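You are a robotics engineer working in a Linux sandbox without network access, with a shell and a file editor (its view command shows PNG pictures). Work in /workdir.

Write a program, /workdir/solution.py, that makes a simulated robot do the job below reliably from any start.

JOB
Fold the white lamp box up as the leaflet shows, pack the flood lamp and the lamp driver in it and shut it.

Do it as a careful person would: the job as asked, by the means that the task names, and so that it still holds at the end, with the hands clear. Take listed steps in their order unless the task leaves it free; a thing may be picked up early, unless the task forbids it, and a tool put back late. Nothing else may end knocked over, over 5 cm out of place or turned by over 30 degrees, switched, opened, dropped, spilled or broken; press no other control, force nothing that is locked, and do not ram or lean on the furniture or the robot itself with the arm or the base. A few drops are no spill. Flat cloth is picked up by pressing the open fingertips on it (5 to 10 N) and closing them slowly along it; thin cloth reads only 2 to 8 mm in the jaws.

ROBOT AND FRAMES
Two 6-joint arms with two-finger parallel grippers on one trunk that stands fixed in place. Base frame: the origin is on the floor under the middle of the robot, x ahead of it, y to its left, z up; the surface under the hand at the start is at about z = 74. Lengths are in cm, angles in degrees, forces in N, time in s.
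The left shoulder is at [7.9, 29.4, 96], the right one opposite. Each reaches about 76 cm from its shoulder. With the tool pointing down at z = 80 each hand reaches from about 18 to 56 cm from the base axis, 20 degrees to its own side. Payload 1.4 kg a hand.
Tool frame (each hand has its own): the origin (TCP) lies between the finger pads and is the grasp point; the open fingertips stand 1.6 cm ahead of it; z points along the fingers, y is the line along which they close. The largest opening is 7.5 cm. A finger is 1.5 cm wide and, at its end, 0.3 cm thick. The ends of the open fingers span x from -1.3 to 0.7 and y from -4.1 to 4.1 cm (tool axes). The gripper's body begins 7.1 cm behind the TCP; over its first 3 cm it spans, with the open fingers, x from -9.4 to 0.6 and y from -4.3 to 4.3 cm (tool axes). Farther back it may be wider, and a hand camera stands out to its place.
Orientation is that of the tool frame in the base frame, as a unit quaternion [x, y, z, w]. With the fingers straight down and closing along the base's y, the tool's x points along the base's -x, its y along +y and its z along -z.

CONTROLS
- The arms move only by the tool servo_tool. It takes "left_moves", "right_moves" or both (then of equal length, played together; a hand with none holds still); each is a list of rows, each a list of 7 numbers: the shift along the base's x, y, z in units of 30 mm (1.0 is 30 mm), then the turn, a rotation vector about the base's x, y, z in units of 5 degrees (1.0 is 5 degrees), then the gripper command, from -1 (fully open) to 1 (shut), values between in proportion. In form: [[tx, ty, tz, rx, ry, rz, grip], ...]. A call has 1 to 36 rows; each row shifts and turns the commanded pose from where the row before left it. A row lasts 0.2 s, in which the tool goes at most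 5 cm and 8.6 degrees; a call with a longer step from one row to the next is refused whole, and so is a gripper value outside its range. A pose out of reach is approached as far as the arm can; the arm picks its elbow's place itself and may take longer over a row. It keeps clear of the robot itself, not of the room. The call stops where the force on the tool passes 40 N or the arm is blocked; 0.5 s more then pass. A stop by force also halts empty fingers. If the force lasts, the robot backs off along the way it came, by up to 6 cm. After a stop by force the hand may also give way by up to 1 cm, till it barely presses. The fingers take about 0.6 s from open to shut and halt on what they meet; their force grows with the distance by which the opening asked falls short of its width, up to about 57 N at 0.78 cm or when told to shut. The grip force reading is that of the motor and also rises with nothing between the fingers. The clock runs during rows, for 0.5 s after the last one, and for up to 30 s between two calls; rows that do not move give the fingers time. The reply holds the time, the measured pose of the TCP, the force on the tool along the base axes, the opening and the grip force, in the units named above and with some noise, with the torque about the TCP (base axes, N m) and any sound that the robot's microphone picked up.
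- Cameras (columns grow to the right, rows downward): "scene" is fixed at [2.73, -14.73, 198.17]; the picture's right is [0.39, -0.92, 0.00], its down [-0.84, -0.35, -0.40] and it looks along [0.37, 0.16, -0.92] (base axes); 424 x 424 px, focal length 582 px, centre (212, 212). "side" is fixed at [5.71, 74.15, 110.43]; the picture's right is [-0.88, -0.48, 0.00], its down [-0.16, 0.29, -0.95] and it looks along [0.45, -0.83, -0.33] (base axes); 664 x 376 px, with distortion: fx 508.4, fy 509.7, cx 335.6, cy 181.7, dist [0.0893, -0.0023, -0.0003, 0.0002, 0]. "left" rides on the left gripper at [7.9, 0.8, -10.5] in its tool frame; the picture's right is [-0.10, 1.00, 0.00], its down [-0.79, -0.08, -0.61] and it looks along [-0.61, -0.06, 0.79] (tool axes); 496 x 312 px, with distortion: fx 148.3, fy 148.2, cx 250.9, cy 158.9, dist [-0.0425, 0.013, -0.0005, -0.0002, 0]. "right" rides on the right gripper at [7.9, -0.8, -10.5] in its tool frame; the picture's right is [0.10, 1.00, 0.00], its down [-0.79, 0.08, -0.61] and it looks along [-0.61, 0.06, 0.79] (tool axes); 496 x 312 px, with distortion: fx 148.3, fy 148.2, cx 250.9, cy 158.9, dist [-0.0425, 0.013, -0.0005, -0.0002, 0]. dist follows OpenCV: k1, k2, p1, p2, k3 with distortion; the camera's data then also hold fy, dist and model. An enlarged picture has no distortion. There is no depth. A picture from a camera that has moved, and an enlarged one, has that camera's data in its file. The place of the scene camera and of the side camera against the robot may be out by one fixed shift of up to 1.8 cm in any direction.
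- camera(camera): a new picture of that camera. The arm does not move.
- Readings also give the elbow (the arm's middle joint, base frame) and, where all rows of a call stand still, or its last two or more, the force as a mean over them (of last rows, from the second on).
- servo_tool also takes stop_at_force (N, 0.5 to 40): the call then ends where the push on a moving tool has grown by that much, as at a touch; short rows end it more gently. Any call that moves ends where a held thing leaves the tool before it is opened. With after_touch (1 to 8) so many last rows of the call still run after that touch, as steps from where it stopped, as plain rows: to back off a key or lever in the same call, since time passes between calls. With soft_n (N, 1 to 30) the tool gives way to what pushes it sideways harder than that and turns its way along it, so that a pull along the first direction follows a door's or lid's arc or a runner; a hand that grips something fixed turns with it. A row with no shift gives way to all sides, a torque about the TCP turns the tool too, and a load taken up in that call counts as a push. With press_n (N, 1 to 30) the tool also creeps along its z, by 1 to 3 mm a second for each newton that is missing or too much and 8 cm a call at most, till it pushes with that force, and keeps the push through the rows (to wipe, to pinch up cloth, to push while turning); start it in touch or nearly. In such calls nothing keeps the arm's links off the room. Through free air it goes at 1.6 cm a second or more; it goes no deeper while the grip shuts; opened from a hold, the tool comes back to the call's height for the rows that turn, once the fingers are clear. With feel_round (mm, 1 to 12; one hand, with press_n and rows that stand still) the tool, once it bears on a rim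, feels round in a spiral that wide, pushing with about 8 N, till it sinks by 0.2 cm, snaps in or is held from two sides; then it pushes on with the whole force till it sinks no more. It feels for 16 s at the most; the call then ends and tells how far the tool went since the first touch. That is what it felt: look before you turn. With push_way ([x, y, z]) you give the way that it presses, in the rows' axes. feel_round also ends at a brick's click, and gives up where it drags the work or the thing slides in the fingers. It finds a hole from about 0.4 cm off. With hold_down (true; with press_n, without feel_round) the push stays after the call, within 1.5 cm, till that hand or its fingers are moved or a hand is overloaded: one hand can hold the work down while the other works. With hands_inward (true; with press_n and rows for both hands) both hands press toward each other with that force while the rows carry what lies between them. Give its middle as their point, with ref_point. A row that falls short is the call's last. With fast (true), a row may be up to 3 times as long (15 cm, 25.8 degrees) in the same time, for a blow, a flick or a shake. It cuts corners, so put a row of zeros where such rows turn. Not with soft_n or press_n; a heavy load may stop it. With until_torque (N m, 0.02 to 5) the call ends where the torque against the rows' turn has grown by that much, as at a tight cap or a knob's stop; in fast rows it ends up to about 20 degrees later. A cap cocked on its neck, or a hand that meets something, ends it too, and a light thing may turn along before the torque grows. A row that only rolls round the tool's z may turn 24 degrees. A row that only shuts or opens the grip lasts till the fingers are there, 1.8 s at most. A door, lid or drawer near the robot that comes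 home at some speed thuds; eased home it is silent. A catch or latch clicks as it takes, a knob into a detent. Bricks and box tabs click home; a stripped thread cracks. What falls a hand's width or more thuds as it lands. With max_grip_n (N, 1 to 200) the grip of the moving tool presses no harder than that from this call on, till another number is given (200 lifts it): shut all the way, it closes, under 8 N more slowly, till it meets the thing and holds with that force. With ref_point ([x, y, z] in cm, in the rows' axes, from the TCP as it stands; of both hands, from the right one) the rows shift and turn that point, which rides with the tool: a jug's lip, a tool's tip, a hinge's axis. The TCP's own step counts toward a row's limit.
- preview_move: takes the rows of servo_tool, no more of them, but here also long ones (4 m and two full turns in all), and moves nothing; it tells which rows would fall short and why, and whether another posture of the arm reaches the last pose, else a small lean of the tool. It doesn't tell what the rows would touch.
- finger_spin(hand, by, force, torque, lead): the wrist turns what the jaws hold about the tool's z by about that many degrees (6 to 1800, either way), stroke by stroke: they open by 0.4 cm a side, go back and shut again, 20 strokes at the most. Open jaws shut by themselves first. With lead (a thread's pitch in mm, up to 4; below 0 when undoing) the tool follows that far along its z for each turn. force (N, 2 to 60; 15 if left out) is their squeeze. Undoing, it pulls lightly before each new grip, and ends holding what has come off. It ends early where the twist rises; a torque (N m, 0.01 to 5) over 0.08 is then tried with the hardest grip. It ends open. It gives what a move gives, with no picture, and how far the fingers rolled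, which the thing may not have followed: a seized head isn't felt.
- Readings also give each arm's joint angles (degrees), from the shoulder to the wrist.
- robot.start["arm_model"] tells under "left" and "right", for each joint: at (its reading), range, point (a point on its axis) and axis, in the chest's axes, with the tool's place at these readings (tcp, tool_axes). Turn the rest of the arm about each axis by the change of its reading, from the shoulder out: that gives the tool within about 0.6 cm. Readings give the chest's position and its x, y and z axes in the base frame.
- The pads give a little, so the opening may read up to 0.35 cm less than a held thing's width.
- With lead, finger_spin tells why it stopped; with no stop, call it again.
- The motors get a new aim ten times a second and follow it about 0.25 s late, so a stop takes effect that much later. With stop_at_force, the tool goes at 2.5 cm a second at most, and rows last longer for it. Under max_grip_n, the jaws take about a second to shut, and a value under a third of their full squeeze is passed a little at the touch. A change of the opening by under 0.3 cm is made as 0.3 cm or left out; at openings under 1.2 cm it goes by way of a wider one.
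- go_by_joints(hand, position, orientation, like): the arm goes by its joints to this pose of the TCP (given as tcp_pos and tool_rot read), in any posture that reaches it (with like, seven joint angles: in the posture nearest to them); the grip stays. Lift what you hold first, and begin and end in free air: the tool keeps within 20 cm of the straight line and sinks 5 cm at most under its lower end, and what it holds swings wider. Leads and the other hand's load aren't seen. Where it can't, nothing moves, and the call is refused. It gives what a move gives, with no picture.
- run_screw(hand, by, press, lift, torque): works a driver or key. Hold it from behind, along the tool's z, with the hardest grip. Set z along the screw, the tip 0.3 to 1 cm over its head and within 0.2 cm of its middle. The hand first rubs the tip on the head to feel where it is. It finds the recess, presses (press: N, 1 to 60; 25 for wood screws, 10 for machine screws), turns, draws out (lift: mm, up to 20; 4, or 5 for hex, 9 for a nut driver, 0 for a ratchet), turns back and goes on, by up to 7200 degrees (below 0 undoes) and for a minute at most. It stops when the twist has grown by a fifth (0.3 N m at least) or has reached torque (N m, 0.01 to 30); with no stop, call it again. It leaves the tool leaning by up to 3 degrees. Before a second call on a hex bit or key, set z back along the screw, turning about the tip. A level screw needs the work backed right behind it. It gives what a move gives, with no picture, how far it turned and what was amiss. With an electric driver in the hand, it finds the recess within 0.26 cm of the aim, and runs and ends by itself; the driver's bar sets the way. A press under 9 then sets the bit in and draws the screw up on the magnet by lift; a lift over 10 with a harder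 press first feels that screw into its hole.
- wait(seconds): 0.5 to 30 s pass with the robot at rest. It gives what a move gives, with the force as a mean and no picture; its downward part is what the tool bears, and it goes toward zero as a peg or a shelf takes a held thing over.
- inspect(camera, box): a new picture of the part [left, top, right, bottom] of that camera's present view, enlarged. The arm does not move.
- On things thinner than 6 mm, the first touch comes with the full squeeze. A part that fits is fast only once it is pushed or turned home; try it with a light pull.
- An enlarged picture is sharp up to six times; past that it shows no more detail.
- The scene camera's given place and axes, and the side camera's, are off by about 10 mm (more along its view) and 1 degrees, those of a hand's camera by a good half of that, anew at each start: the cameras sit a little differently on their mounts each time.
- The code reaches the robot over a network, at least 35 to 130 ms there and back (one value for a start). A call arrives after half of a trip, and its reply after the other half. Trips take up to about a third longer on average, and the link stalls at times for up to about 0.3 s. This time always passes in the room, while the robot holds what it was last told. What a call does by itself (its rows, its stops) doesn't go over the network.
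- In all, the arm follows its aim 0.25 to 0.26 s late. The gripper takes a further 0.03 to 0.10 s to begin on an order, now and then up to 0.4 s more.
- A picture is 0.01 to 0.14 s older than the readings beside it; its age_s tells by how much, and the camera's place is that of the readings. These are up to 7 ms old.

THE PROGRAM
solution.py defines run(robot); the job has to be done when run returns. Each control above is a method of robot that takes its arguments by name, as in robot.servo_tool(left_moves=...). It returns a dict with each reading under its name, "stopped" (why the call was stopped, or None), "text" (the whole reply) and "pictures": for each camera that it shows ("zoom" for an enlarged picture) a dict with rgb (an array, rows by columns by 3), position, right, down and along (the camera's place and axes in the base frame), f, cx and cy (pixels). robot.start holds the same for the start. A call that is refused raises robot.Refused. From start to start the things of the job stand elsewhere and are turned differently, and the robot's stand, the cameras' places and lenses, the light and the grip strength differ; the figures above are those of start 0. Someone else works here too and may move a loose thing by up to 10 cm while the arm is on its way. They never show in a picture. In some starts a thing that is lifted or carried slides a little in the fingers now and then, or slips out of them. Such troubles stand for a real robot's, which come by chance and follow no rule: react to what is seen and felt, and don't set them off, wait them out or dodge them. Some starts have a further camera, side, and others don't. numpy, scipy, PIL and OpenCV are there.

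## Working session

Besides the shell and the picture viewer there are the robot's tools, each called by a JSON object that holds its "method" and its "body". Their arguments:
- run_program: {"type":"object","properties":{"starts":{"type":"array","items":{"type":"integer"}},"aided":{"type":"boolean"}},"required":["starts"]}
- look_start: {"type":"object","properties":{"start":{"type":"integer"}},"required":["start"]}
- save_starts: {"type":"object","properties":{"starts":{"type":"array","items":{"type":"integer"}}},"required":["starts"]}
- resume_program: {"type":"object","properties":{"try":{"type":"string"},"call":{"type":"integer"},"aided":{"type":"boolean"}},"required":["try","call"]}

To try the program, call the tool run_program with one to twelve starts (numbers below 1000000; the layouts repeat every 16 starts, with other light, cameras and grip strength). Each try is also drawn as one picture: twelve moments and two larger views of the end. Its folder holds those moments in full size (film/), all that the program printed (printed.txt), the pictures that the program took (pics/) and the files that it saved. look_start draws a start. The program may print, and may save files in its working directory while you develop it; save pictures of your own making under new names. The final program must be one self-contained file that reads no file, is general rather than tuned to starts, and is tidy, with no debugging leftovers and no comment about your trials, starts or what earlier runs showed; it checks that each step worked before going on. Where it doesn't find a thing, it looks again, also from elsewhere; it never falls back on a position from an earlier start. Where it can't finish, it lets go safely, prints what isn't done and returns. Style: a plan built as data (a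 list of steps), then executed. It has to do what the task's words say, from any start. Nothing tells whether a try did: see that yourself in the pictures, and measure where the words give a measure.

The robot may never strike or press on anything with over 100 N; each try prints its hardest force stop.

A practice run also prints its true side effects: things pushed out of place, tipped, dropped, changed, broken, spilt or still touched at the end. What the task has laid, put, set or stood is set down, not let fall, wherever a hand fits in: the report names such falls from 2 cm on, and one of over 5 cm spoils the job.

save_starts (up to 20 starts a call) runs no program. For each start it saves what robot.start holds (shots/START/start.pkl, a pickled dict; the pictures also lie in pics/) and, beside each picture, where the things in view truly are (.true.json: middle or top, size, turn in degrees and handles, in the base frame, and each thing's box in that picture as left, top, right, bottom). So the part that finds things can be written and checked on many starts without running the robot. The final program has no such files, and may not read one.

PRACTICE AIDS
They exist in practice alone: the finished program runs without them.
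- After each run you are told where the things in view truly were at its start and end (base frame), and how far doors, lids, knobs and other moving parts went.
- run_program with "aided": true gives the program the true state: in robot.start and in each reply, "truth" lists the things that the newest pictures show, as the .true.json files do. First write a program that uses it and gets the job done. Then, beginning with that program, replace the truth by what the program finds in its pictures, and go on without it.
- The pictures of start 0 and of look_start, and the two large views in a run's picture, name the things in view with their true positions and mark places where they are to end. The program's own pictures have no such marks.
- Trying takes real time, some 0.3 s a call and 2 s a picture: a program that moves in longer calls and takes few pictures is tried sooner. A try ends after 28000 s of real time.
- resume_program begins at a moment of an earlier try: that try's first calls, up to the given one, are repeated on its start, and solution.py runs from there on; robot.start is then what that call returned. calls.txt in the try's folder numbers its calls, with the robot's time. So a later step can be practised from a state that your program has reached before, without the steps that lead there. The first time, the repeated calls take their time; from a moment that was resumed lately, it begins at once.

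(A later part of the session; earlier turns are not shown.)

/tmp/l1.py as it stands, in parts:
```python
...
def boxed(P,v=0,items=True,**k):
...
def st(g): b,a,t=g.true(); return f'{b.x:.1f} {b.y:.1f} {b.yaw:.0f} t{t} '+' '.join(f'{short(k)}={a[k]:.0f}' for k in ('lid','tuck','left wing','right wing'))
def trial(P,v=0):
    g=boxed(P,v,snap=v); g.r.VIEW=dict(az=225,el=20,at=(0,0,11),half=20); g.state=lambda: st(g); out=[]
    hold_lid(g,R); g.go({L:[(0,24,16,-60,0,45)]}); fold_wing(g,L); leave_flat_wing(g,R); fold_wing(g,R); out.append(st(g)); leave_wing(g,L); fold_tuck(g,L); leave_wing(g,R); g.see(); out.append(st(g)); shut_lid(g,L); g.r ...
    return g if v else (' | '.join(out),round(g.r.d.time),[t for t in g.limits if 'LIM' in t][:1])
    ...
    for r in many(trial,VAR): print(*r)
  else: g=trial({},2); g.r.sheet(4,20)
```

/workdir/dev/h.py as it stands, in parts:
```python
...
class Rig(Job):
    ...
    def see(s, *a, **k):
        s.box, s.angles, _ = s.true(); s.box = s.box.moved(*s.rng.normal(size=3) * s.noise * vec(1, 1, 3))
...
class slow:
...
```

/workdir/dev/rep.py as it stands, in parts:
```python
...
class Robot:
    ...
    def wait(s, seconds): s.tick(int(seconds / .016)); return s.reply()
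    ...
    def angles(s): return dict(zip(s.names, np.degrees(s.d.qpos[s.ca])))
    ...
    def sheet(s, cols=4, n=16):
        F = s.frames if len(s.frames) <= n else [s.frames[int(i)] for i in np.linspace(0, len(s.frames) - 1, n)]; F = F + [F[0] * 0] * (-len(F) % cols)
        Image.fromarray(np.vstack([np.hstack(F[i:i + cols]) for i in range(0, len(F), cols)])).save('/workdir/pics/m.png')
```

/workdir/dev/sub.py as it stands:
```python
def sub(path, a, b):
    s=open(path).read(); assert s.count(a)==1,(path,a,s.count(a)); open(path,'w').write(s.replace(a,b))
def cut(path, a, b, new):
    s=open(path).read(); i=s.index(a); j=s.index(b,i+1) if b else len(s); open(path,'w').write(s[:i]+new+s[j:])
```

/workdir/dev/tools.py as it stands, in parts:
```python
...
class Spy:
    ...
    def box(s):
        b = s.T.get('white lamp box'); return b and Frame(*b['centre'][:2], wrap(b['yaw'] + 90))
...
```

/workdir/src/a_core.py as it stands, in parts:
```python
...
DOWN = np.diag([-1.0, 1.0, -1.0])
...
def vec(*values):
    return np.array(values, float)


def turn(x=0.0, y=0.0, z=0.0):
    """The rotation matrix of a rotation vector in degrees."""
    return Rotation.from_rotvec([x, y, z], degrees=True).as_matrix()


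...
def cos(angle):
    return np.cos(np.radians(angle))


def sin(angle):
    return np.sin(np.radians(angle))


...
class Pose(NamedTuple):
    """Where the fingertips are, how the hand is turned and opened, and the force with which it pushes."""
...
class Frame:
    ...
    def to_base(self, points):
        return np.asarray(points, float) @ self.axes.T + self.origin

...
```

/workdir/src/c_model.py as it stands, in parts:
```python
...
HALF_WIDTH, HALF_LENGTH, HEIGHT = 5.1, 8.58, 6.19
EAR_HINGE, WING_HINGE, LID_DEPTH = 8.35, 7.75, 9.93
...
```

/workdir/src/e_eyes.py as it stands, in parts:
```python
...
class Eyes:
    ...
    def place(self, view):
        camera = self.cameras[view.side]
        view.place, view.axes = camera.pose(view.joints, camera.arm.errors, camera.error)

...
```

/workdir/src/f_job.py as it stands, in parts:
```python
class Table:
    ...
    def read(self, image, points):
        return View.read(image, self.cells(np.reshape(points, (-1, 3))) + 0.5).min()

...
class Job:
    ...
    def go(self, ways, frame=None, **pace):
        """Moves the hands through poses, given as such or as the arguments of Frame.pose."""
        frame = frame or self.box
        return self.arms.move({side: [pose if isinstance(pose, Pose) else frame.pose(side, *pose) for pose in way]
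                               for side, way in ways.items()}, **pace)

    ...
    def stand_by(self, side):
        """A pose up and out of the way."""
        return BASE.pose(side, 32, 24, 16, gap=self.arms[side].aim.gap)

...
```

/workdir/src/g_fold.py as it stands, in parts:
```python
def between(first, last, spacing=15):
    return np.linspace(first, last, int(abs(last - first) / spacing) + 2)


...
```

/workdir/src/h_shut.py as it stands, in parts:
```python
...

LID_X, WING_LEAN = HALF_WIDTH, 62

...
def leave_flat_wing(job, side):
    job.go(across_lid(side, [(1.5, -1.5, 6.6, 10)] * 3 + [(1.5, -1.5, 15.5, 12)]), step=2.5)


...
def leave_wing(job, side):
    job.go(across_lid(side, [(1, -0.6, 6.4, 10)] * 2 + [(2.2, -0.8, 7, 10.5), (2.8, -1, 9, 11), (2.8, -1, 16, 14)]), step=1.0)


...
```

View /workdir/pics/m.png

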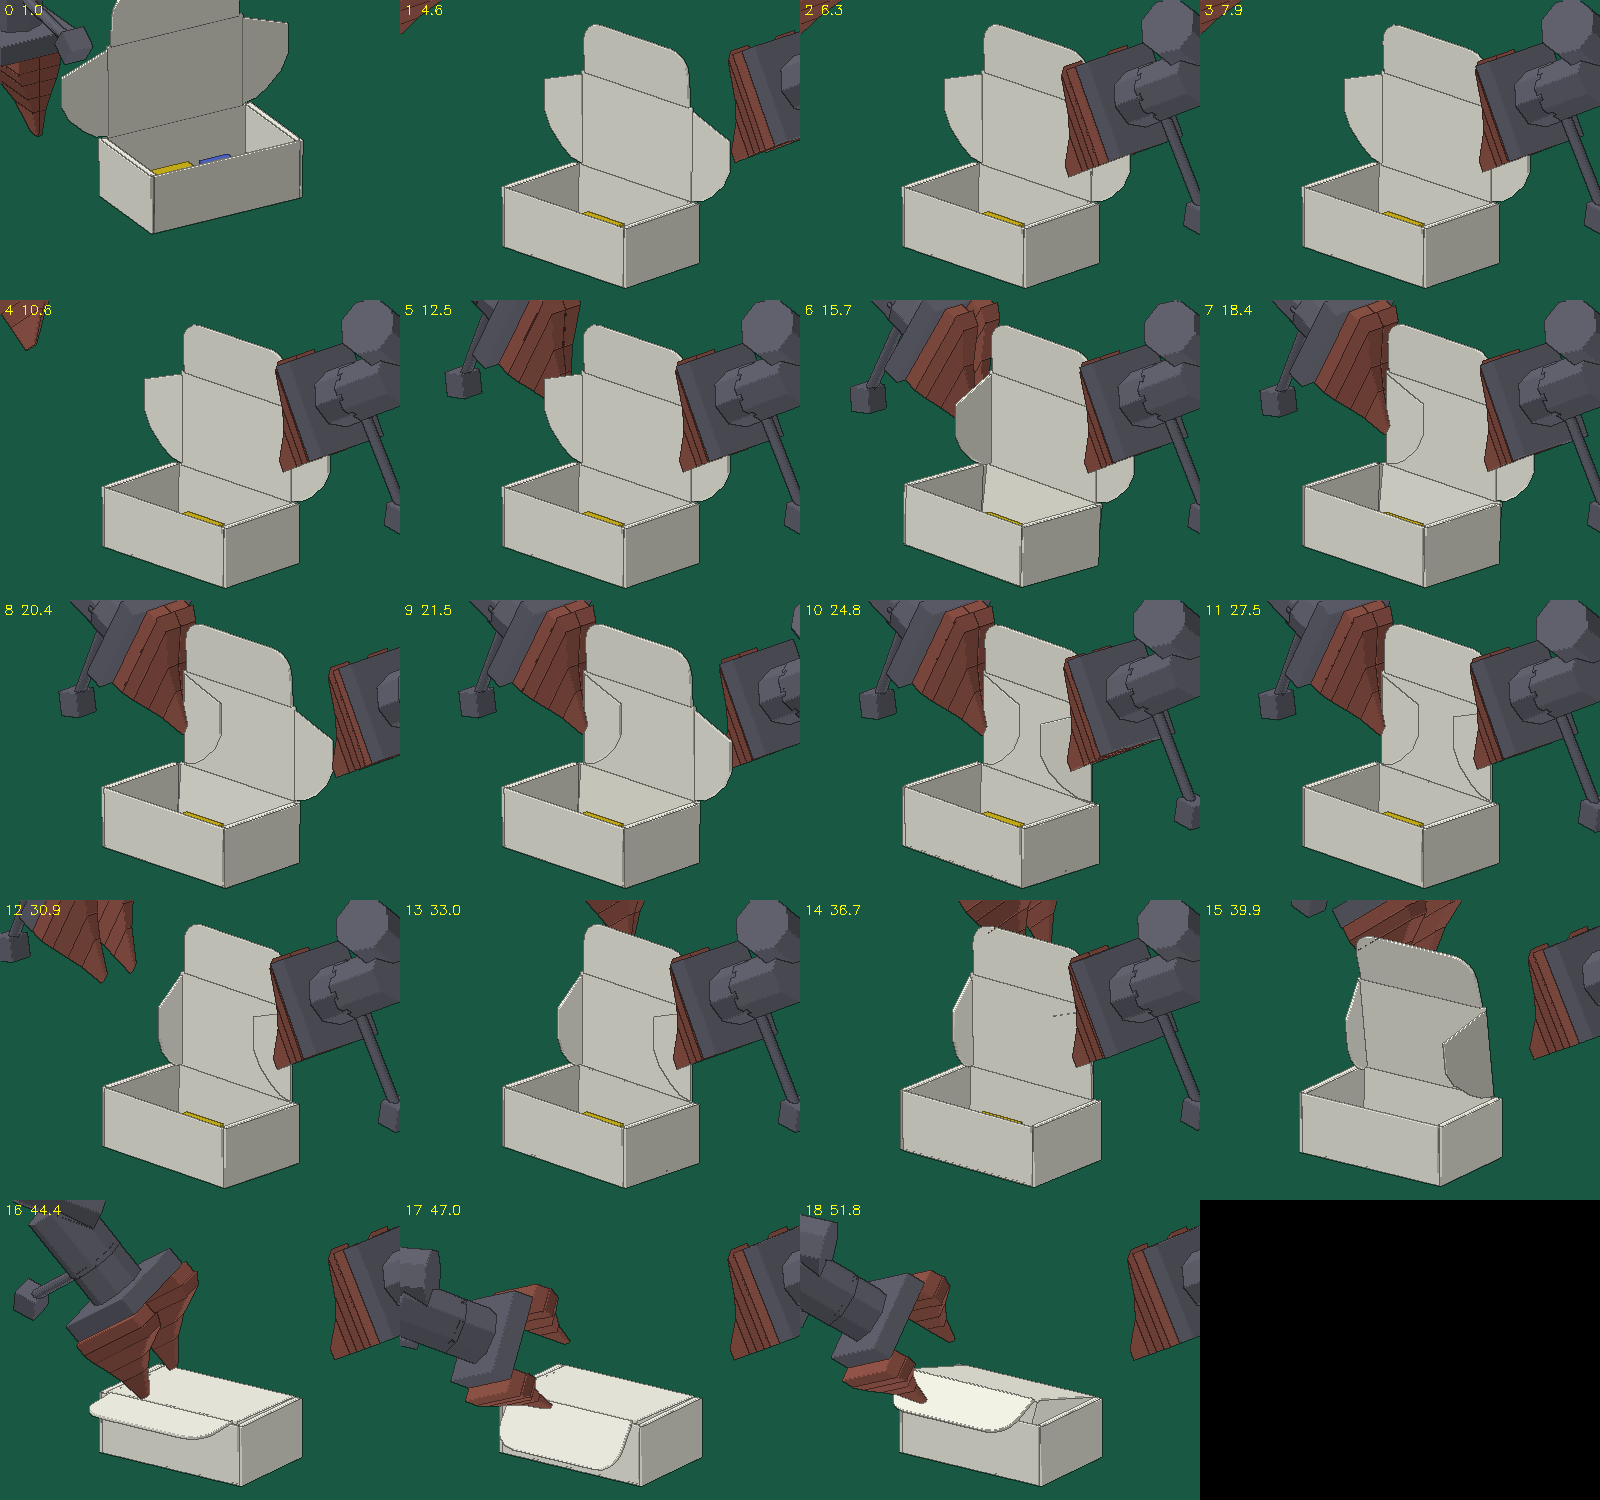

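```bash
cd /workdir && cat > /tmp/ed.py <<'E'
exec(open('dev/sub.py').read())
p='src/h_shut.py'
cut(p,"LID_X, WING_LEAN","",'''LID_X, LID_HINGE, WING_LEAN = HALF_WIDTH, HEIGHT + 0.1, 75


def across_lid(side, stages):
    """Poses of a hand that reaches in from the side and closes across the upright lid.

    A stage: how far the front and the rear pad are before the lid, and the fingertips' y and z.
    """
    return {side: [(LID_X - (front + rear) / 2, y, z, -90, 0, WING_LEAN, front - rear) for front, rear, y, z in stages]}


BESIDE_LID = (2, 22, 15, -70, 0, 55)


def hold_lid(job, side):
    """Pinches the lid across its flat wing."""
    job.go({side: [BESIDE_LID] + across_lid(side, [(2, -2, 16, 12)])[side], -side: [BESIDE_LID]})
    job.go(across_lid(side, [(2, -2, 6.2, 10)]), step=2)
    job.go(across_lid(side, [(0, 0, 6.2, 10)] * 5), max_grip_n=20)
    job.see()


def leave_lid(job, side):
    job.go(across_lid(side, [(1.5, -1.5, 6.2, 10)] * 3 + [(1.5, -1.5, 15.5, 11)]), step=2.5, max_grip_n=200)


def hold_front(job, side):
    """Pinches the front wall."""
    def pose(z, gap):
        return -HALF_WIDTH, 4 + (z - 4.5) * 0.5, z, -90, 0, 32, gap
    job.go({side: [(-5, 16, 15, -90, 0, 40, 3.5), pose(9, 3.5)]})
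    job.go({side: [pose(4.5, 3.5)]}, step=2)
    job.go({side: [pose(4.5, 0)] * 5}, max_grip_n=20)


def leave_front(job, side):
    job.go({side: [(-HALF_WIDTH, y, z, -90, 0, 32, 3) for y, z in ((4, 4.5), (4, 4.5), (4, 4.5), (7, 10))] + [(-5, 20, 15, -70, 0, 40, 3)]}, max_grip_n=200)


def fold_wing(job, side):
    """The front fingertip sweeps a wing round till it nearly lies on the lid, which the rear finger backs."""
    def stage(angle):
        radius = np.interp(angle, (45, 150), (3.4, 2.6))
        front = radius * sin(angle) + np.interp(angle, (0, 90, 180), (-0.6, 0, 0.2))
        rear = min(front, np.interp(angle, (120, 150), (-1.2, -0.1)))
        return front, rear, WING_HINGE + radius * cos(angle) + np.interp(angle, (0, 90, 180), (0, 0.45, 0)), 9.8
    job.go(across_lid(side, [(-2, -2, 16, 11), (-2, -2, 11.2, 9.8)]))
    job.go(across_lid(side, [stage(angle) for angle in between(0, WING_OVERFOLD)] + [stage(WING_OVERFOLD)] * 8), step=0.8)
    job.see()
    job.go(across_lid(side, [stage(angle) for angle in between(WING_OVERFOLD, 70)] + [(3.2, -1.2, 16, 12)]), step=1.5)
    job.see()


WING_OVERFOLD = 165


def fold_tuck(job, side):
    """Sweeps the tuck flap forward and down, with the rear finger behind the lid."""
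    def pose(angle):
        front = 3.4 * sin(angle) - np.interp(angle, (0, 90), (0.6, 0))
        rear = min(front, -1.0)
        return LID_X - (front + rear) / 2, 1, LID_HINGE + LID_DEPTH + 3.4 * cos(angle) + 0.4 * sin(angle), -90, 0, 35, front - rear
    start = pose(-20)
    job.go({side: [(5, 18, 19, -90, 0, 50), (7.5, 11, 21, -90, 0, 38), start]})
    job.go({side: [pose(angle) for angle in between(0, 120)] + [pose(120)] * 5}, step=0.8)
    job.see()
    job.go({side: [pose(angle) for angle in between(120, 45)] + [(3.5, 3, 23, -90, 0, 35, 3), (3, 17, 21, -90, 0, 45, 3)]}, step=2)
    job.see()


def way_of(angle):
    """The direction of a panel that is turned this far from upright toward the front."""
    return vec(-sin(angle), 0, cos(angle))


def over_lid(job, side, rear, across, gap, press=0):
    """A hand whose rear fingertip is at this place, and whose jaws close along across."""
    axes = turn(y=-np.degrees(np.arctan2(across[2], across[0]))) @ turn(-side * 35) @ turn(z=-90 * side) @ DOWN
    return Pose(job.box.to_base(rear - across * gap / 2), job.box.axes @ axes, gap, vec(0, 0, -press))


def shut_lid(job, side):
    """The rear fingertip takes the lid down, while the front one steers the tuck flap in behind the front wall."""
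    def on_lid(lid, back):
        return vec(LID_X, side, LID_HINGE) + (LID_DEPTH - back) * way_of(lid) + 0.25 * way_of(lid - 90)

    def steer(lid, tuck, back):
        rear, front = on_lid(lid, back), on_lid(lid, 0) - 0.25 * way_of(lid - 90) + 3.2 * way_of(lid + tuck) + 0.25 * way_of(lid + tuck - 90)
        gap = np.linalg.norm(rear - front)
        return over_lid(job, side, rear, (rear - front) / gap, gap)
    level = vec(1, 0, 0)
    job.go({side: [(3, 17, 21, -90, 0, 45, 5)] + [over_lid(job, side, vec(LID_X + 1.2, side * y, z), level, 5.5) for y, z in ((5, 22), (1, 19.3))]})
    way = [over_lid(job, side, vec(LID_X + 1, side, 15.5), level, 4.6)]
    way += [steer(*stage) for stage in ((5, 100, 1), (15, 104, 1.6), (25, 106, 2.2), (35, 108, 3), (47, 113, 3.4), (58, 113, 3.8), (66, 108, 4.2))]
    job.go({side: way}, step=0.7)
    job.see()
    tilted = way_of(-65)
    job.go({side: [over_lid(job, side, on_lid(lid, back), tilted, gap, press) for lid, back, gap, press in
                   ((68, 4, 6.5, 0), (80, 3.5, 6.5, 0), (90, 3, 6, 0), (90, 3, 6, 5))]}, step=0.6)
    job.robot.wait(seconds=3)
    job.see()
    job.go({side: [over_lid(job, side, on_lid(90, 3) + vec(0, 0, z), tilted, 6) for z in (0, 6)] + [BESIDE_LID]}, step=1.5)
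    job.see()
''')
sub('/tmp/l1.py',"hold_lid(g,R); g.go({L:[(0,24,16,-60,0,45)]}); fold_wing(g,L); leave_flat_wing(g,R); fold_wing(g,R); out.append(st(g)); leave_wing(g,L); fold_tuck(g,L); leave_wing(g,R); g.see(); out.append(st(g)); shut_lid(g,L);","hold_lid(g,R); fold_wing(g,L); fold_tuck(g,L); out.append(st(g)); hold_front(g,L); leave_lid(g,R); g.see(); fold_wing(g,R); leave_front(g,L); g.see(); out.append(st(g)); shut_lid(g,R);")
sub('/tmp/l1.py',"g.r.sheet(4,20)","g.r.frames=[g.r.frames[i] for i in (5,8,11,14,16,17,20,21,22,23,24,25)]; g.r.sheet(4,20)")
E
python /tmp/ed.py;  python /tmp/l1.py | cut -c1-220
```

```text
1|5s r[  4.9 -16.1  11.9]F[0 0 0] l[ 2. 22. 15.]F[0 0 0] 40.5 0.0 0 t0 lid=-0 tuck=3 lw=-0 rw=-0  []
2|7s r[ 5.1 -6.2 10.1]F[0 0 0] 40.5 0.0 0 t0 lid=-0 tuck=3 lw=-0 rw=-0  []
3|8s r[ 5.2 -6.2 10.2]F[ 0 -1  2] 40.5 0.0 -0 t0 lid=1 tuck=3 lw=-0 rw=0  ['Rf-1-rlw', 'Rf1-rlw', 'lid-Rf-1', 'lid-Rf1', 'rlw-Rslide-1', 'rlw-Rslide1']
4|10s l[ 6.9 12.2  9. ]F[ 0  3 -2] 40.6 -0.0 -1 t0 lid=2 tuck=3 lw=-19 rw=-0  ['Lf-1-llw', 'Lf1-llw', 'Rf-1-rlw', 'Rf1-rlw', 'lid-Rf-1', 'lid-Rf1', 'rlw-Rslide-1', 'rlw-Rslide1']
5|15s l[4.8 5.4 9.7]F[0 0 0] 40.5 -0.1 0 t0 lid=1 tuck=3 lw=2 rw=0  ['Lf-1-llw', 'Lf1-lid', 'Lf1-llw', 'Rf-1-rlw', 'Rf1-rlw', 'lid-Rf-1', 'lid-Rf1', 'rlw-Rslide-1', 'rlw-Rslide1']
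6|18s l[ 4.2 16.  12. ]F[0 0 0] 40.5 -0.1 0 t0 lid=2 tuck=3 lw=2 rw=0  ['Rf-1-rlw', 'Rf1-rlw', 'lid-Rf-1', 'lid-Rf1', 'rlw-Rslide-1', 'rlw-Rslide1']
7|21s l[ 6.7  0.9 19.3]F[0 0 0] 40.5 -0.1 0 t0 lid=2 tuck=3 lw=2 rw=0  ['Rf-1-rlw', 'Rf1-rlw', 'lid-Rf-1', 'lid-Rf1', 'rlw-Rslide-1', 'rlw-Rslide1']
8|24s l[ 4.4  1.3 15.3]F[-1  0  2] 40.4 -0.1 0 t0 lid=2 tuck=116 lw=2 rw=1  ['Lf-1-tf', 'Rf-1-rlw', 'Rf1-rlw', 'lid-Rf-1', 'lid-Rf1', 'rlw-Rslide-1', 'rlw-Rslide1']
9|28s l[ 3.  17.1 21. ]F[0 0 0] 40.4 -0.0 0 t0 lid=2 tuck=66 lw=2 rw=0  ['Lf-1-tf', 'Rf-1-rlw', 'Rf1-rlw', 'lid-Rf-1', 'lid-Rf1', 'rlw-Rslide-1', 'rlw-Rslide1']
10|30s l[-5.2  6.4  9. ]F[0 0 0] 40.4 -0.0 0 t0 lid=2 tuck=66 lw=2 rw=0  ['Rf-1-rlw', 'Rf1-rlw', 'lid-Rf-1', 'lid-Rf1', 'rlw-Rslide-1', 'rlw-Rslide1']
11|31s l[-5.2  4.2  4.5]F[0 0 0] 40.4 -0.0 0 t0 lid=2 tuck=66 lw=2 rw=0  ['Rf-1-rlw', 'Rf1-rlw', 'lid-Rf-1', 'lid-Rf1', 'rlw-Rslide-1', 'rlw-Rslide1']
12|33s l[-5.1  4.1  4.5]F[0 0 1] 40.5 -0.0 0 t0 lid=2 tuck=66 lw=2 rw=1  ['Rf-1-rlw', 'Rf1-rlw', 'fw-Lf-1', 'fw-Lf1', 'lid-Rf-1', 'lid-Rf1', 'rlw-Rslide-1', 'rlw-Rslide1']
13|35s r[  5.3 -15.6  10.8]F[0 0 0] 40.5 -0.0 0 t0 lid=1 tuck=66 lw=2 rw=0  ['fw-Lf-1', 'fw-Lf1']
14|36s r[  6.9 -11.3   9.6]F[0 0 0] 40.5 -0.0 0 t0 lid=1 tuck=66 lw=2 rw=0  ['Rf1-rlw', 'fw-Lf-1', 'fw-Lf1']
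15|41s r[ 5.3 -6.1  9.6]F[ 0 -3  0] 40.7 0.2 2 t0 lid=1 tuck=65 lw=2 rw=155  ['Lbody-tf', 'Rf1-rlw', 'fw-Lf-1', 'fw-Lf1', 'lid-Rf-1']
16|44s r[  4.2 -16.   11.9]F[0 0 0] 40.7 0.2 2 t0 lid=1 tuck=65 lw=2 rw=91  ['Rf1-rlw', 'fw-Lf-1', 'fw-Lf1', 'lid-Rf-1']
17|46s l[-4.9 20.1 14.9]F[0 0 0] 40.7 0.2 2 t0 lid=1 tuck=65 lw=2 rw=91  []
18|49s r[ 3.1 -1.3 18.8]F[0 0 0] 40.7 0.2 2 t0 lid=1 tuck=65 lw=2 rw=91  []
19|54s r[-2.4 -1.1  8. ]F[0 0 0] 40.7 0.2 2 t0 lid=2 tuck=82 lw=2 rw=91  ['Rf-1-tf', 'Rf1-tf']
20|56s r[-6.4 -2.7  3.1]F[0 0 0] 40.7 0.2 2 t0 lid=2 tuck=82 lw=2 rw=91  []
21|64s r[  2.2 -22.1  14.9]F[0 0 0] 40.7 0.2 2 t0 lid=2 tuck=82 lw=2 rw=91  []Traceback (most recent call last):
  File "/tmp/l1.py", line 23, in <module>
    else: g=trial({},2); g.r.frames=[g.r.frames[i] for i in (5,8,11,14,16,17,20,21,22,23,24,25)]; g.r.sheet(4,20)
                                     ~~~~~~~~~~^^^
IndexError: list index out of range
```

```bash
cd /workdir && cat > /tmp/ed.py <<'E'
exec(open('dev/sub.py').read())
p='src/h_shut.py'
sub(p,"    job.go(across_lid(side, [(-2, -2, 16, 11), (-2, -2, 11.2, 9.8)]))\n","    job.go(across_lid(side, [(-2, -2, 16, 11)]))\n    job.go(across_lid(side, [(-2, -2, 11.2, 9.8)]))\n")
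E
python /tmp/ed.py; cat > /tmp/l2.py <<'E'
exec(open('/tmp/l1.py').read().split('def trial')[0])
g=boxed({},0); g.r.VIEW=dict(az=90,el=5,at=(0,0,11),half=16); g.state=lambda: st(g)
hold_lid(g,R); fold_wing(g,L); fold_tuck(g,L); hold_front(g,L); leave_lid(g,R); g.see(); fold_wing(g,R); leave_front(g,L); g.see(); print(st(g)); g.v=2; g.snap=1; g.go({L:[g.stand_by(L)]}); g.r.VIEW['az']=265
with slow(g): shut_lid(g,R)
g.r.frames=g.r.frames[3:19]; g.r.sheet()
E
python /tmp/l2.py | cut -c1-200
```

```text
40.7 0.2 2 t0 lid=0 tuck=65 lw=2 rw=23
0|50s l[-7.8 24.  16. ]F[0 0 0] 40.7 0.2 2 t0 lid=0 tuck=65 lw=2 rw=23  []
1|52s r[  3.1 -17.   21.1]F[0 0 0] 40.7 0.2 2 t0 lid=0 tuck=65 lw=2 rw=23  []
2|53s r[ 3.5 -5.  22. ]F[0 0 0] 40.7 0.2 2 t0 lid=0 tuck=65 lw=2 rw=23  []
3|54s r[ 3.3 -1.1 19.1]F[0 0 0] 40.7 0.2 2 t0 lid=0 tuck=65 lw=2 rw=23  []
4|56s r[ 4.5 -1.1 16.4]F[ 0 -2  4] 40.7 0.2 2 t0 lid=-3 tuck=101 lw=2 rw=23  ['Rf-1-tf', 'Rf1-tf']
5|57s r[ 3.8 -1.1 16.7]F[ 0 -1  4] 40.7 0.2 2 t0 lid=4 tuck=89 lw=2 rw=23  ['Rf-1-tf', 'Rf1-tf']
6|58s r[ 2.2 -1.  16.5]F[ 0 -2  5] 40.7 0.2 2 t0 lid=13 tuck=84 lw=2 rw=23  ['Rf-1-tf', 'Rf1-tf']
7|59s r[ 1.  -0.9 15.9]F[-1 -2  5] 40.7 0.2 2 t5 lid=28 tuck=84 lw=2 rw=23  ['Rf-1-tf', 'Rf1-tf']
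8|60s r[-1.  -0.8 13.1]F[-1  0  2] 41.2 0.2 2 t25 lid=72 tuck=75 lw=2 rw=4  ['Rf-1-tf']
9|61s r[-2.5 -0.8 11.1]F[-2 -1  4] 41.2 0.2 2 t24 lid=84 tuck=68 lw=-4 rw=-4  ['Rf-1-tf']
10|62s r[-2.5 -0.7 10.5]F[-3 -3  6] 41.3 0.2 2 t26 lid=87 tuck=56 lw=-9 rw=-7  ['Rf-1-tf']
11|63s r[-1.7 -0.5 10.6]F[-8 -7 15] 41.6 0.3 2 t31 lid=87 tuck=61 lw=-9 rw=-7  ['Rf-1-tf', 'Rf1-tf']
12|64s r[-0.6 -0.3 10.5]F[-1 -2  6] 42.2 0.3 2 t43 lid=87 tuck=61 lw=-9 rw=-7  ['Rf-1-tf']
13|65s r[-0.3 -0.1 10.4]F[-1 -4  8] 42.3 0.3 2 t44 lid=87 tuck=60 lw=-9 rw=-7  ['Rf-1-tf']
14|66s r[ 0.3  0.2 10.5]F[-1 -4  9] 42.4 0.4 2 t45 lid=88 tuck=59 lw=-9 rw=-7  ['Rf-1-tf']
15|67s r[ 0.1  0.3 10.4]F[-2 -4 13] 42.3 0.4 2 t45 lid=88 tuck=57 lw=-10 rw=-8  ['Rf-1-tf']
16|71s r[-1.   0.6 10.1]F[-1 -2  5] 42.2 0.4 2 t43 lid=92 tuck=38 lw=-17 rw=-18  ['Rf-1-tf']
17|72s r[-4.4 -0.2 12. ]F[-1  1  1] 40.8 0.3 3 t11 lid=63 tuck=52 lw=-2 rw=11  ['Rf-1-tf', 'lid-Rf-1']
18|76s r[  2.2 -22.1  14.9]F[0 0 0] 38.9 -1.4 18 t0 lid=47 tuck=66 lw=-2 rw=12  ['Rf-1-rlw', 'Rf-1-tf', 'Rf1-tf', 'lid-Rf-1']
```

View /workdir/pics/m.png

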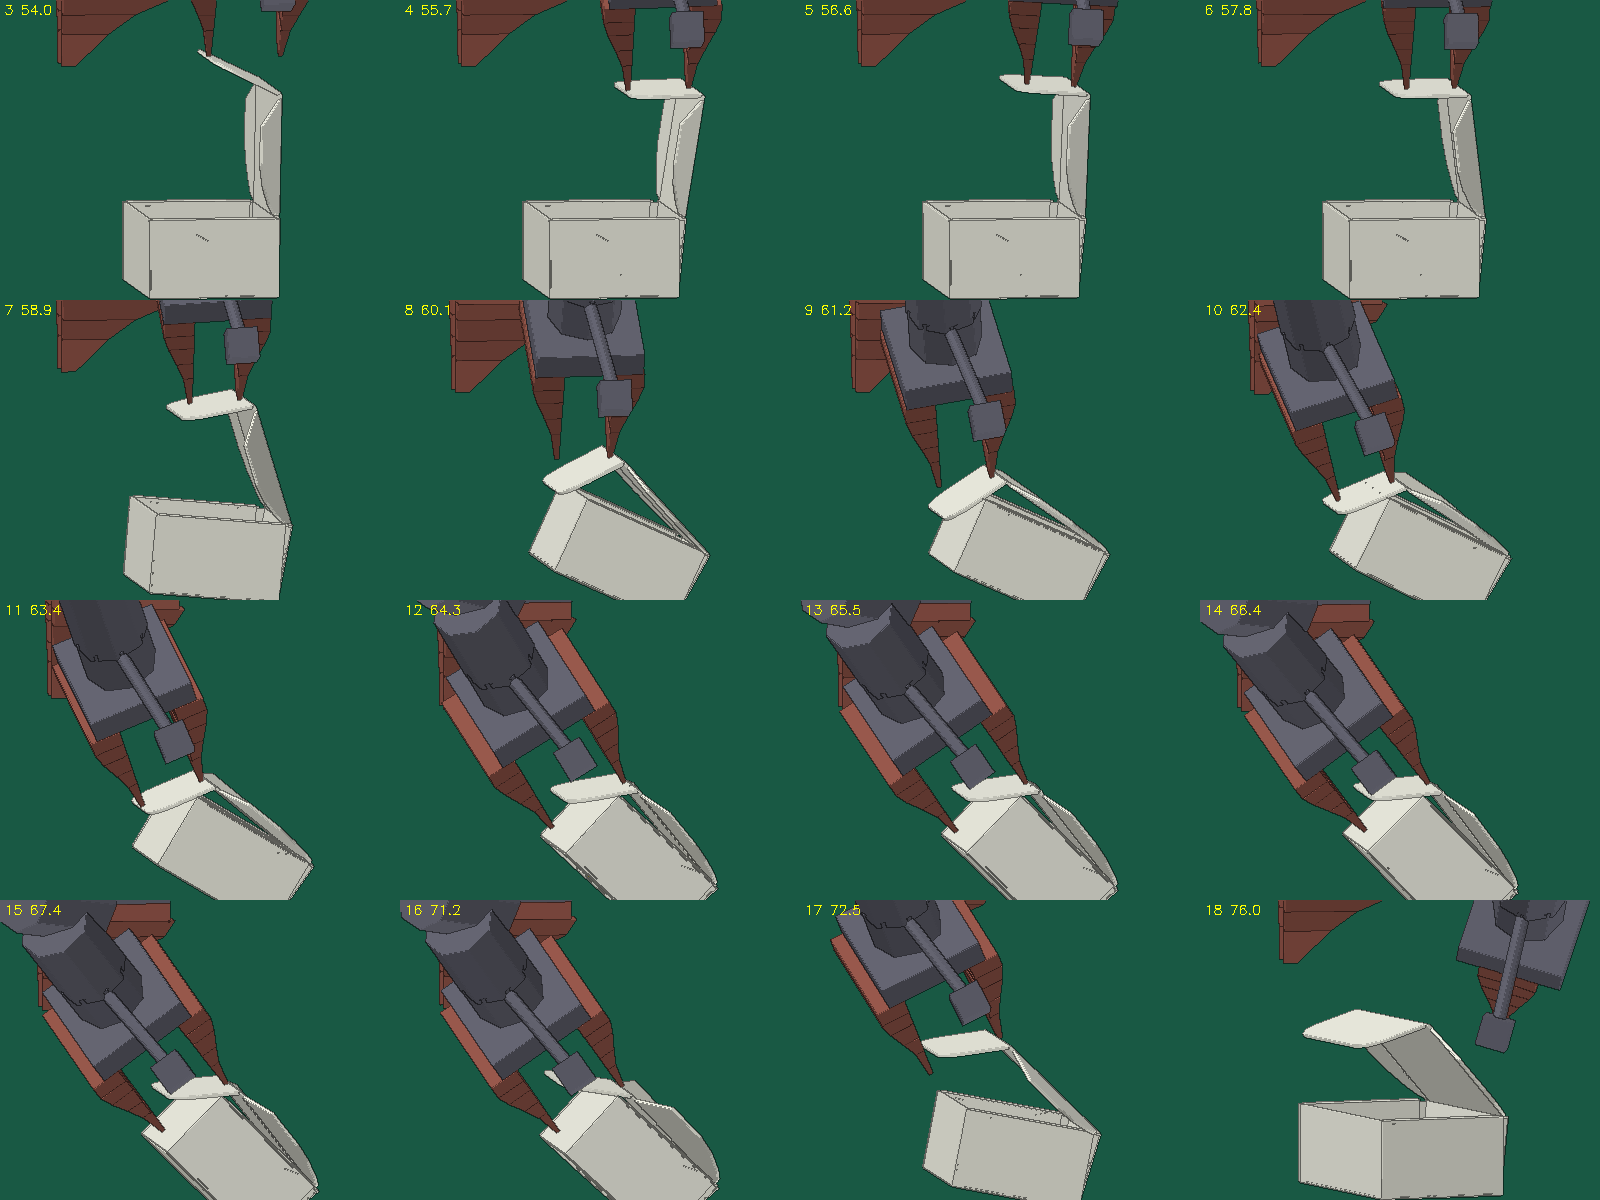

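```bash
cd /workdir && cat > /tmp/l2.py <<'E'
exec(open('/tmp/l1.py').read().split('def trial')[0])
g=boxed({},0); g.r.VIEW=dict(az=180,el=70,at=(3,8,11),half=10); g.state=lambda: st(g)
hold_lid(g,R); g.v=2; g.snap=1
with slow(g): fold_wing(g,L)
g.r.frames=g.r.frames[:12]; g.r.sheet()
E
python /tmp/l2.py | cut -c1-130 | head -16
```

```text
0|10s l[ 7.  16.1 10.9]F[0 0 0] 40.5 0.0 -0 t0 lid=1 tuck=3 lw=-0 rw=0  ['Rf-1-rlw', 'Rf1-rlw', 'lid-Rf-1', 'lid-Rf1', 'rlw-Rslide
1|11s l[ 7.2 12.3  9.4]F[ 0  3 -1] 40.6 -0.0 -1 t0 lid=2 tuck=3 lw=-20 rw=-0  ['Lf-1-llw', 'Rf-1-rlw', 'Rf1-rlw', 'lid-Rf-1', 'lid
2|12s l[ 6.7 12.5  9.3]F[0 4 0] 40.5 -0.1 -0 t0 lid=2 tuck=3 lw=-11 rw=0  ['Lf-1-llw', 'Rf-1-rlw', 'Rf1-rlw', 'lid-Rf-1', 'lid-Rf1
3|12s l[ 6.1 12.5  9.3]F[0 4 0] 40.5 -0.1 -0 t0 lid=2 tuck=3 lw=2 rw=0  ['Lf-1-llw', 'Rf-1-rlw', 'Rf1-rlw', 'lid-Rf-1', 'lid-Rf1',
4|13s l[ 5.5 12.3  9.2]F[0 5 0] 40.5 -0.1 -0 t0 lid=2 tuck=3 lw=16 rw=0  ['Lf-1-llw', 'Rf-1-rlw', 'Rf1-rlw', 'lid-Rf-1', 'lid-Rf1'
5|14s l[ 4.8 10.8  9.3]F[0 0 0] 40.5 -0.1 -0 t0 lid=2 tuck=3 lw=2 rw=0  ['Rf-1-rlw', 'Rf1-rlw', 'lid-Rf-1', 'lid-Rf1', 'rlw-Rslide
6|15s l[ 4.5 10.2  9.4]F[0 0 0] 40.5 -0.1 -0 t0 lid=2 tuck=3 lw=2 rw=0  ['Rf-1-rlw', 'Rf1-rlw', 'lid-Rf-1', 'lid-Rf1', 'rlw-Rslide
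7|16s l[4.4 9.5 9.5]F[0 0 0] 40.5 -0.1 -0 t0 lid=2 tuck=3 lw=2 rw=0  ['Rf-1-rlw', 'Rf1-rlw', 'lid-Rf-1', 'lid-Rf1', 'rlw-Rslide-1'
8|16s l[4.2 8.7 9.6]F[0 0 0] 40.5 -0.1 -0 t0 lid=2 tuck=3 lw=2 rw=0  ['Rf-1-rlw', 'Rf1-rlw', 'lid-Rf-1', 'lid-Rf1', 'rlw-Rslide-1'
9|17s l[4.2 7.9 9.7]F[0 0 0] 40.5 -0.1 -0 t0 lid=2 tuck=3 lw=2 rw=0  ['Rf-1-rlw', 'Rf1-rlw', 'lid-Rf-1', 'lid-Rf1', 'rlw-Rslide-1'
10|18s l[4.3 7.2 9.8]F[0 0 0] 40.5 -0.1 -0 t0 lid=2 tuck=3 lw=2 rw=0  ['Rf-1-rlw', 'Rf1-rlw', 'lid-Rf-1', 'lid-Rf1', 'rlw-Rslide-1
11|19s l[ 4.5  6.5 10. ]F[0 0 0] 40.5 -0.1 -0 t0 lid=2 tuck=3 lw=2 rw=0  ['Rf-1-rlw', 'Rf1-rlw', 'lid-Rf-1', 'lid-Rf1', 'rlw-Rslid
12|19s l[ 4.5  6.  10. ]F[0 0 0] 40.5 -0.1 -0 t0 lid=2 tuck=3 lw=2 rw=0  ['Rf-1-rlw', 'Rf1-rlw', 'lid-Rf-1', 'lid-Rf1', 'rlw-Rslid
13|20s l[ 4.6  5.7 10. ]F[0 0 0] 40.6 -0.1 -0 t0 lid=1 tuck=3 lw=2 rw=0  ['Lf1-lid', 'Lf1-llw', 'Rf-1-rlw', 'Rf1-rlw', 'lid-Rf-1',
14|21s l[4.8 5.4 9.7]F[0 0 0] 40.5 -0.1 0 t0 lid=1 tuck=3 lw=2 rw=1  ['Lf1-lid', 'Lf1-llw', 'Rf-1-rlw', 'Rf1-rlw', 'lid-Rf-1', 'li
15|22s l[4.8 5.4 9.7]F[0 0 0] 40.5 -0.1 0 t0 lid=1 tuck=3 lw=2 rw=1  ['Rf-1-rlw', 'Rf1-rlw', 'lid-Rf-1', 'lid-Rf1', 'rlw-Rslide-1'
```

View /workdir/pics/m.png

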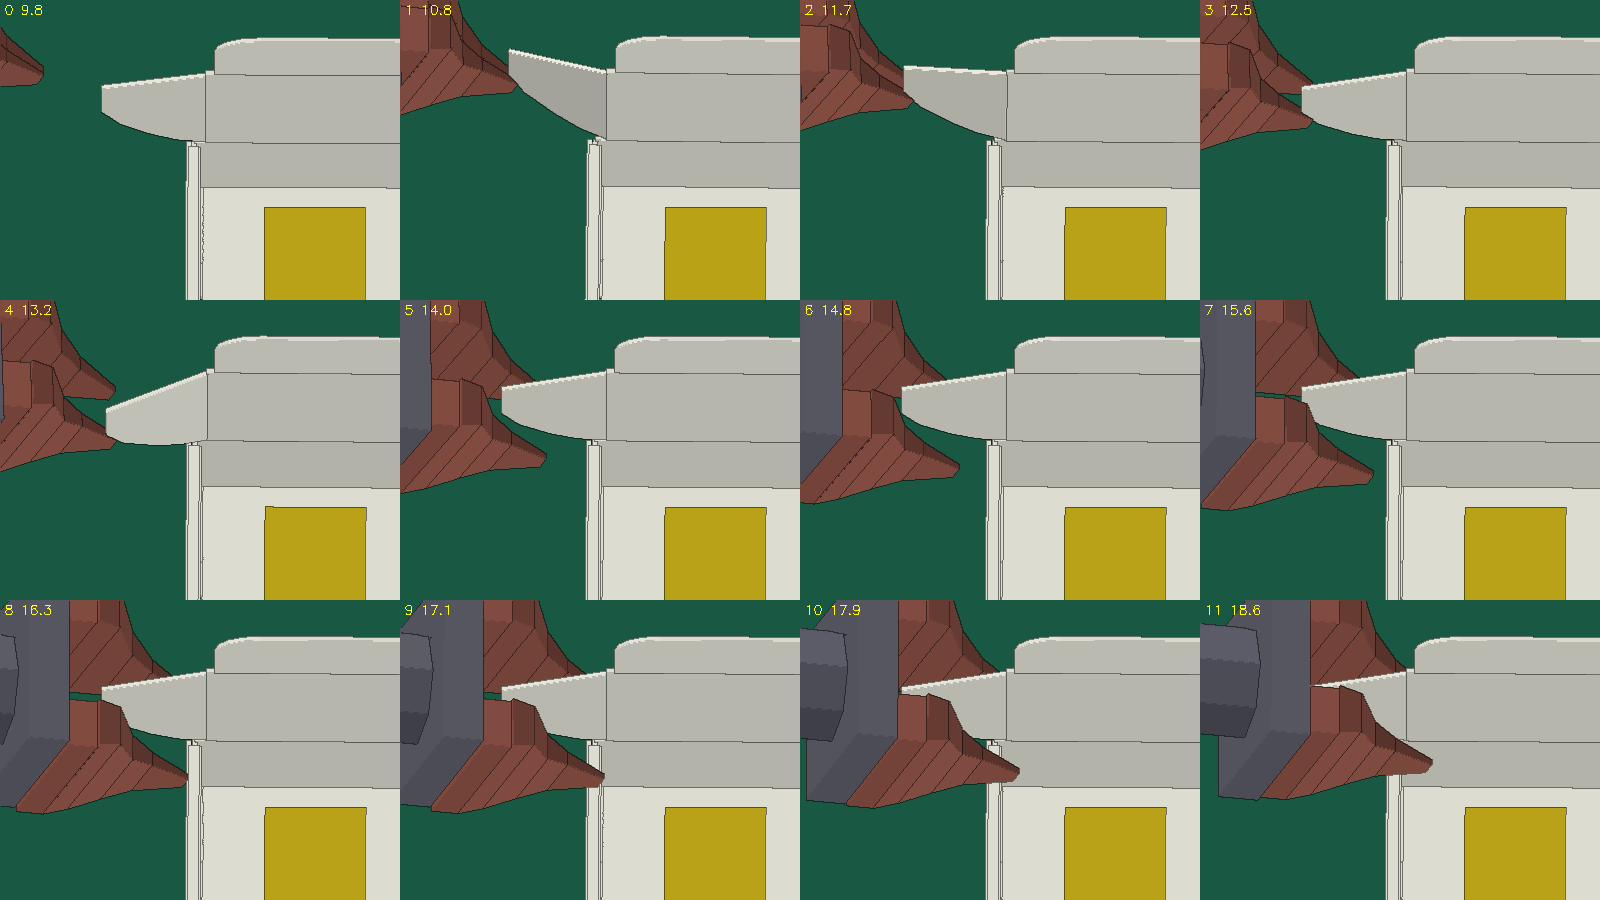

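```bash
cd /workdir && cat > /tmp/ed.py <<'E'
exec(open('dev/sub.py').read())
p='src/h_shut.py'
sub(p,"    job.go(across_lid(side, [(-2, -2, 16, 11)]))\n    job.go(across_lid(side, [(-2, -2, 11.2, 9.8)]))\n","    job.go(across_lid(side, [(-2.5, -2.5, 17, 11), (-2.5, -2.5, 15, 10.5)]), step=2.5)\n    job.go(across_lid(side, [(-2.5, -2.5, 11.2, 9.8)]), step=1)\n")
cut(p,"def over_lid(","",'''def over_lid(job, side, front, pitch, gap, press=0):
    """A hand that straddles the lid's edge, with its front fingertip at this place."""
    axes = turn(y=pitch) @ turn(-side * 35) @ turn(z=-90 * side) @ DOWN
    return Pose(job.box.to_base(front + way_of(-90 - pitch) * gap / 2), job.box.axes @ axes, gap, vec(0, 0, -press))


def shut_lid(job, side):
    """The rear fingertip takes the lid down, while the front one steers the tuck flap in behind the front wall."""
    def edge(lid):
        return vec(LID_X, side, LID_HINGE) + LID_DEPTH * way_of(lid)

    def steer(lid, tuck, pitch, slack):
        front = edge(lid) + 3.8 * way_of(lid + tuck) + 0.3 * way_of(lid + tuck - 90)
        return over_lid(job, side, front, pitch, ((edge(lid) - front) @ way_of(lid - 90) + slack) / cos(lid + pitch))

    def press(lid, gap, force=0, lift=0):
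        rear = edge(lid) - 3 * way_of(lid) + (0.25 + lift) * way_of(lid - 90)
        return over_lid(job, side, rear - gap * way_of(-65), -25, gap, force)
    lid, tuck = job.angles['lid'] + job.angles['back'] - 90, job.angles['tuck']
    start = steer(lid, tuck - 25, 0, 1.5)
    job.go({side: [(3, 17, 21, -90, 0, 45, 3), start._replace(tip=start.tip + job.box.axes @ vec(0, 5 * side, 3)), start]})
    way = [steer(lid, angle, 0, 1.5) for angle in between(tuck - 10, 108)]
    way += [steer(*stage) for stage in ((lid + 4, 112, 0, 0.9), (15, 110, 0, 0.3), (25, 106, 0, 0.2), (35, 108, -5, 0.2), (47, 116, -14, 0.2), (56, 117, -21, 0.2), (64, 112, -25, 0.2))]
    job.go({side: way}, step=0.7)
    job.see()
    job.go({side: [press(66, 6.5), press(80, 6.5), press(90, 6), press(90, 6, 5)]}, step=0.6)
    job.robot.wait(seconds=3)
    job.see()
    job.go({side: [press(90, 6), press(90, 6, 0, 7), BESIDE_LID]}, step=1.5)
    job.see()
''')
sub('/tmp/l1.py',"g.r.frames=[g.r.frames[i] for i in (5,8,11,14,16,17,20,21,22,23,24,25)]; ","g.r.frames=g.r.frames[-12:]; ")
E
python /tmp/ed.py;  python /tmp/l1.py all
```

```text
40.3 0.0 0 t0 lid=3 tuck=66 lw=93 rw=1 | 40.6 0.3 2 t0 lid=1 tuck=66 lw=93 rw=90 | 40.6 0.3 2 t0 lid=56 tuck=63 lw=93 rw=90 71 []
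40.5 0.0 0 t0 lid=2 tuck=66 lw=93 rw=0 | 40.7 0.3 2 t0 lid=1 tuck=66 lw=93 rw=92 | 40.7 0.3 2 t0 lid=56 tuck=63 lw=93 rw=92 71 []
40.3 -0.0 0 t0 lid=3 tuck=65 lw=90 rw=1 | 40.7 0.3 2 t0 lid=1 tuck=64 lw=90 rw=84 | 40.7 0.3 2 t0 lid=61 tuck=60 lw=90 rw=88 71 []
40.5 0.0 0 t0 lid=3 tuck=68 lw=94 rw=0 | 40.6 0.2 1 t0 lid=1 tuck=67 lw=94 rw=93 | 40.6 0.2 1 t0 lid=59 tuck=63 lw=94 rw=93 71 []
40.3 -0.1 -0 t0 lid=5 tuck=72 lw=54 rw=1 | 40.8 0.4 2 t0 lid=-2 tuck=71 lw=54 rw=54 | 40.0 -16.5 -16 t17 lid=-14 tuck=79 lw=42 rw=42 71 []
40.5 -0.0 0 t0 lid=5 tuck=68 lw=95 rw=0 | 41.1 0.5 5 t0 lid=-1 tuck=67 lw=95 rw=54 | 41.7 -16.0 -12 t18 lid=-12 tuck=78 lw=95 rw=42 71 ['LIMIT right [  -4.   58.   70.   80.   18. -117.] wrist [ 50. -33.  93.] cam [ 50. -33.  80.]']
39.9 -0.0 0 t0 lid=2 tuck=65 lw=93 rw=1 | 40.1 0.3 3 t0 lid=1 tuck=64 lw=93 rw=85 | 40.2 0.4 3 t0 lid=63 tuck=57 lw=93 rw=88 71 []
40.7 0.1 1 t0 lid=3 tuck=64 lw=96 rw=1 | 40.5 0.2 3 t0 lid=-0 tuck=64 lw=96 rw=94 | 40.5 0.2 3 t0 lid=56 tuck=63 lw=96 rw=94 71 ['LIMIT right [  -3.   49.   83.   73.   18. -115.] wrist [ 47. -32.  95.] cam [ 47. -32.  81.]']
```

```bash
cd /workdir && cat > /tmp/l2.py <<'E'
exec(open('/tmp/l1.py').read().split('def trial')[0])
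g=boxed({},0); g.state=lambda: st(g)
hold_lid(g,R); fold_wing(g,L); fold_tuck(g,L); hold_front(g,L); leave_lid(g,R); g.see(); fold_wing(g,R); leave_front(g,L); g.see(); print(st(g)); g.v=2; g.snap=1; g.go({L:[g.stand_by(L)]}); g.r.VIEW=dict(az=268,el=5,at=(0,0,11),half=14)
with slow(g): shut_lid(g,R)
g.r.frames=g.r.frames[7:19]; g.r.sheet()
E
python /tmp/l2.py | cut -c1-200
```

```text
40.6 0.3 2 t0 lid=1 tuck=66 lw=93 rw=90
0|52s l[-7.7 24.  16. ]F[0 0 0] 40.6 0.3 2 t0 lid=1 tuck=66 lw=93 rw=90  []
1|53s r[  3.1 -17.   21.1]F[0 0 0] 40.6 0.3 2 t0 lid=1 tuck=66 lw=93 rw=90  []
2|55s r[ 5.4 -5.9 22.5]F[0 0 0] 40.6 0.3 2 t0 lid=1 tuck=66 lw=93 rw=90  []
3|56s r[ 5.4 -0.9 19.6]F[0 0 0] 40.6 0.3 2 t0 lid=1 tuck=66 lw=93 rw=90  []
4|57s r[ 5.  -1.1 18.8]F[0 0 0] 40.6 0.3 2 t0 lid=1 tuck=66 lw=93 rw=90  ['Rf1-tf']
5|58s r[ 4.6 -1.2 18.2]F[0 0 0] 40.6 0.3 2 t0 lid=1 tuck=72 lw=93 rw=90  ['Rf1-tf']
6|59s r[ 4.4 -1.1 17.4]F[0 0 1] 40.6 0.3 2 t0 lid=2 tuck=81 lw=93 rw=90  ['Rf1-tf']
7|60s r[ 4.3 -1.1 16.6]F[0 0 1] 40.6 0.3 2 t0 lid=3 tuck=91 lw=93 rw=90  ['Rf1-tf']
8|60s r[ 4.3 -1.1 15.9]F[0 0 1] 40.6 0.3 2 t0 lid=3 tuck=101 lw=93 rw=90  ['Rf1-tf']
9|61s r[ 3.4 -1.1 15.2]F[0 0 1] 40.6 0.3 2 t0 lid=5 tuck=107 lw=93 rw=90  ['Rf1-tf']
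10|63s r[ 1.3 -1.1 14.3]F[0 0 1] 40.6 0.3 2 t0 lid=12 tuck=108 lw=93 rw=90  ['Rf1-tf', 'lid-Rf-1']
11|64s r[ 0.2 -1.1 13.5]F[ 0 -1  2] 40.6 0.3 2 t0 lid=21 tuck=105 lw=93 rw=90  ['Rf1-tf', 'lid-Rf-1']
12|65s r[-1.3 -1.1 12. ]F[-1  0  1] 40.6 0.3 2 t0 lid=36 tuck=101 lw=93 rw=90  ['Rf1-tf', 'lid-Rf-1']
13|66s r[-2.2 -1.1  9.8]F[-1  0  1] 40.6 0.3 2 t0 lid=57 tuck=100 lw=93 rw=90  ['Rf1-tf', 'lid-Rf-1']
14|67s r[-2.8 -1.1  8.6]F[-2 -1  2] 40.6 0.3 2 t0 lid=66 tuck=96 lw=93 rw=90  ['Rf1-tf', 'lid-Rf-1']
15|68s r[-3.1 -1.1  7.7]F[-2 -1  2] 40.6 0.3 2 t0 lid=72 tuck=93 lw=93 rw=90  ['Rf1-tf']
16|70s r[-4.1 -1.   8. ]F[0 0 0] 40.6 0.3 2 t0 lid=68 tuck=76 lw=93 rw=90  ['Rf1-tf']
17|71s r[-4.6 -1.   6.5]F[0 0 1] 40.6 0.3 2 t0 lid=79 tuck=66 lw=93 rw=90  ['Rf1-tf', 'lid-Rf-1']
18|72s r[-4.4 -1.   5.7]F[-2 -2  4] 40.6 0.3 2 t0 lid=87 tuck=56 lw=93 rw=90  ['Rf1-tf', 'lid-Rf-1']
19|73s r[-4.4 -1.   5.7]F[-2  0  7] 40.6 0.3 2 t0 lid=87 tuck=56 lw=93 rw=90  ['Rf1-tf', 'lid-Rf-1']
20|76s r[-4.4 -1.   5.7]F[-1 -1  1] 40.6 0.3 2 t0 lid=87 tuck=57 lw=93 rw=90  ['Rf1-tf', 'lid-Rf-1']
21|78s r[-4.5 -1.1 12.3]F[0 0 0] 40.6 0.3 2 t0 lid=56 tuck=64 lw=93 rw=90  ['Rf1-tf', 'lid-Rf-1']
22|81s r[  2.2 -22.1  14.9]F[0 0 0] 40.6 0.3 2 t0 lid=56 tuck=64 lw=93 rw=90  []
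```

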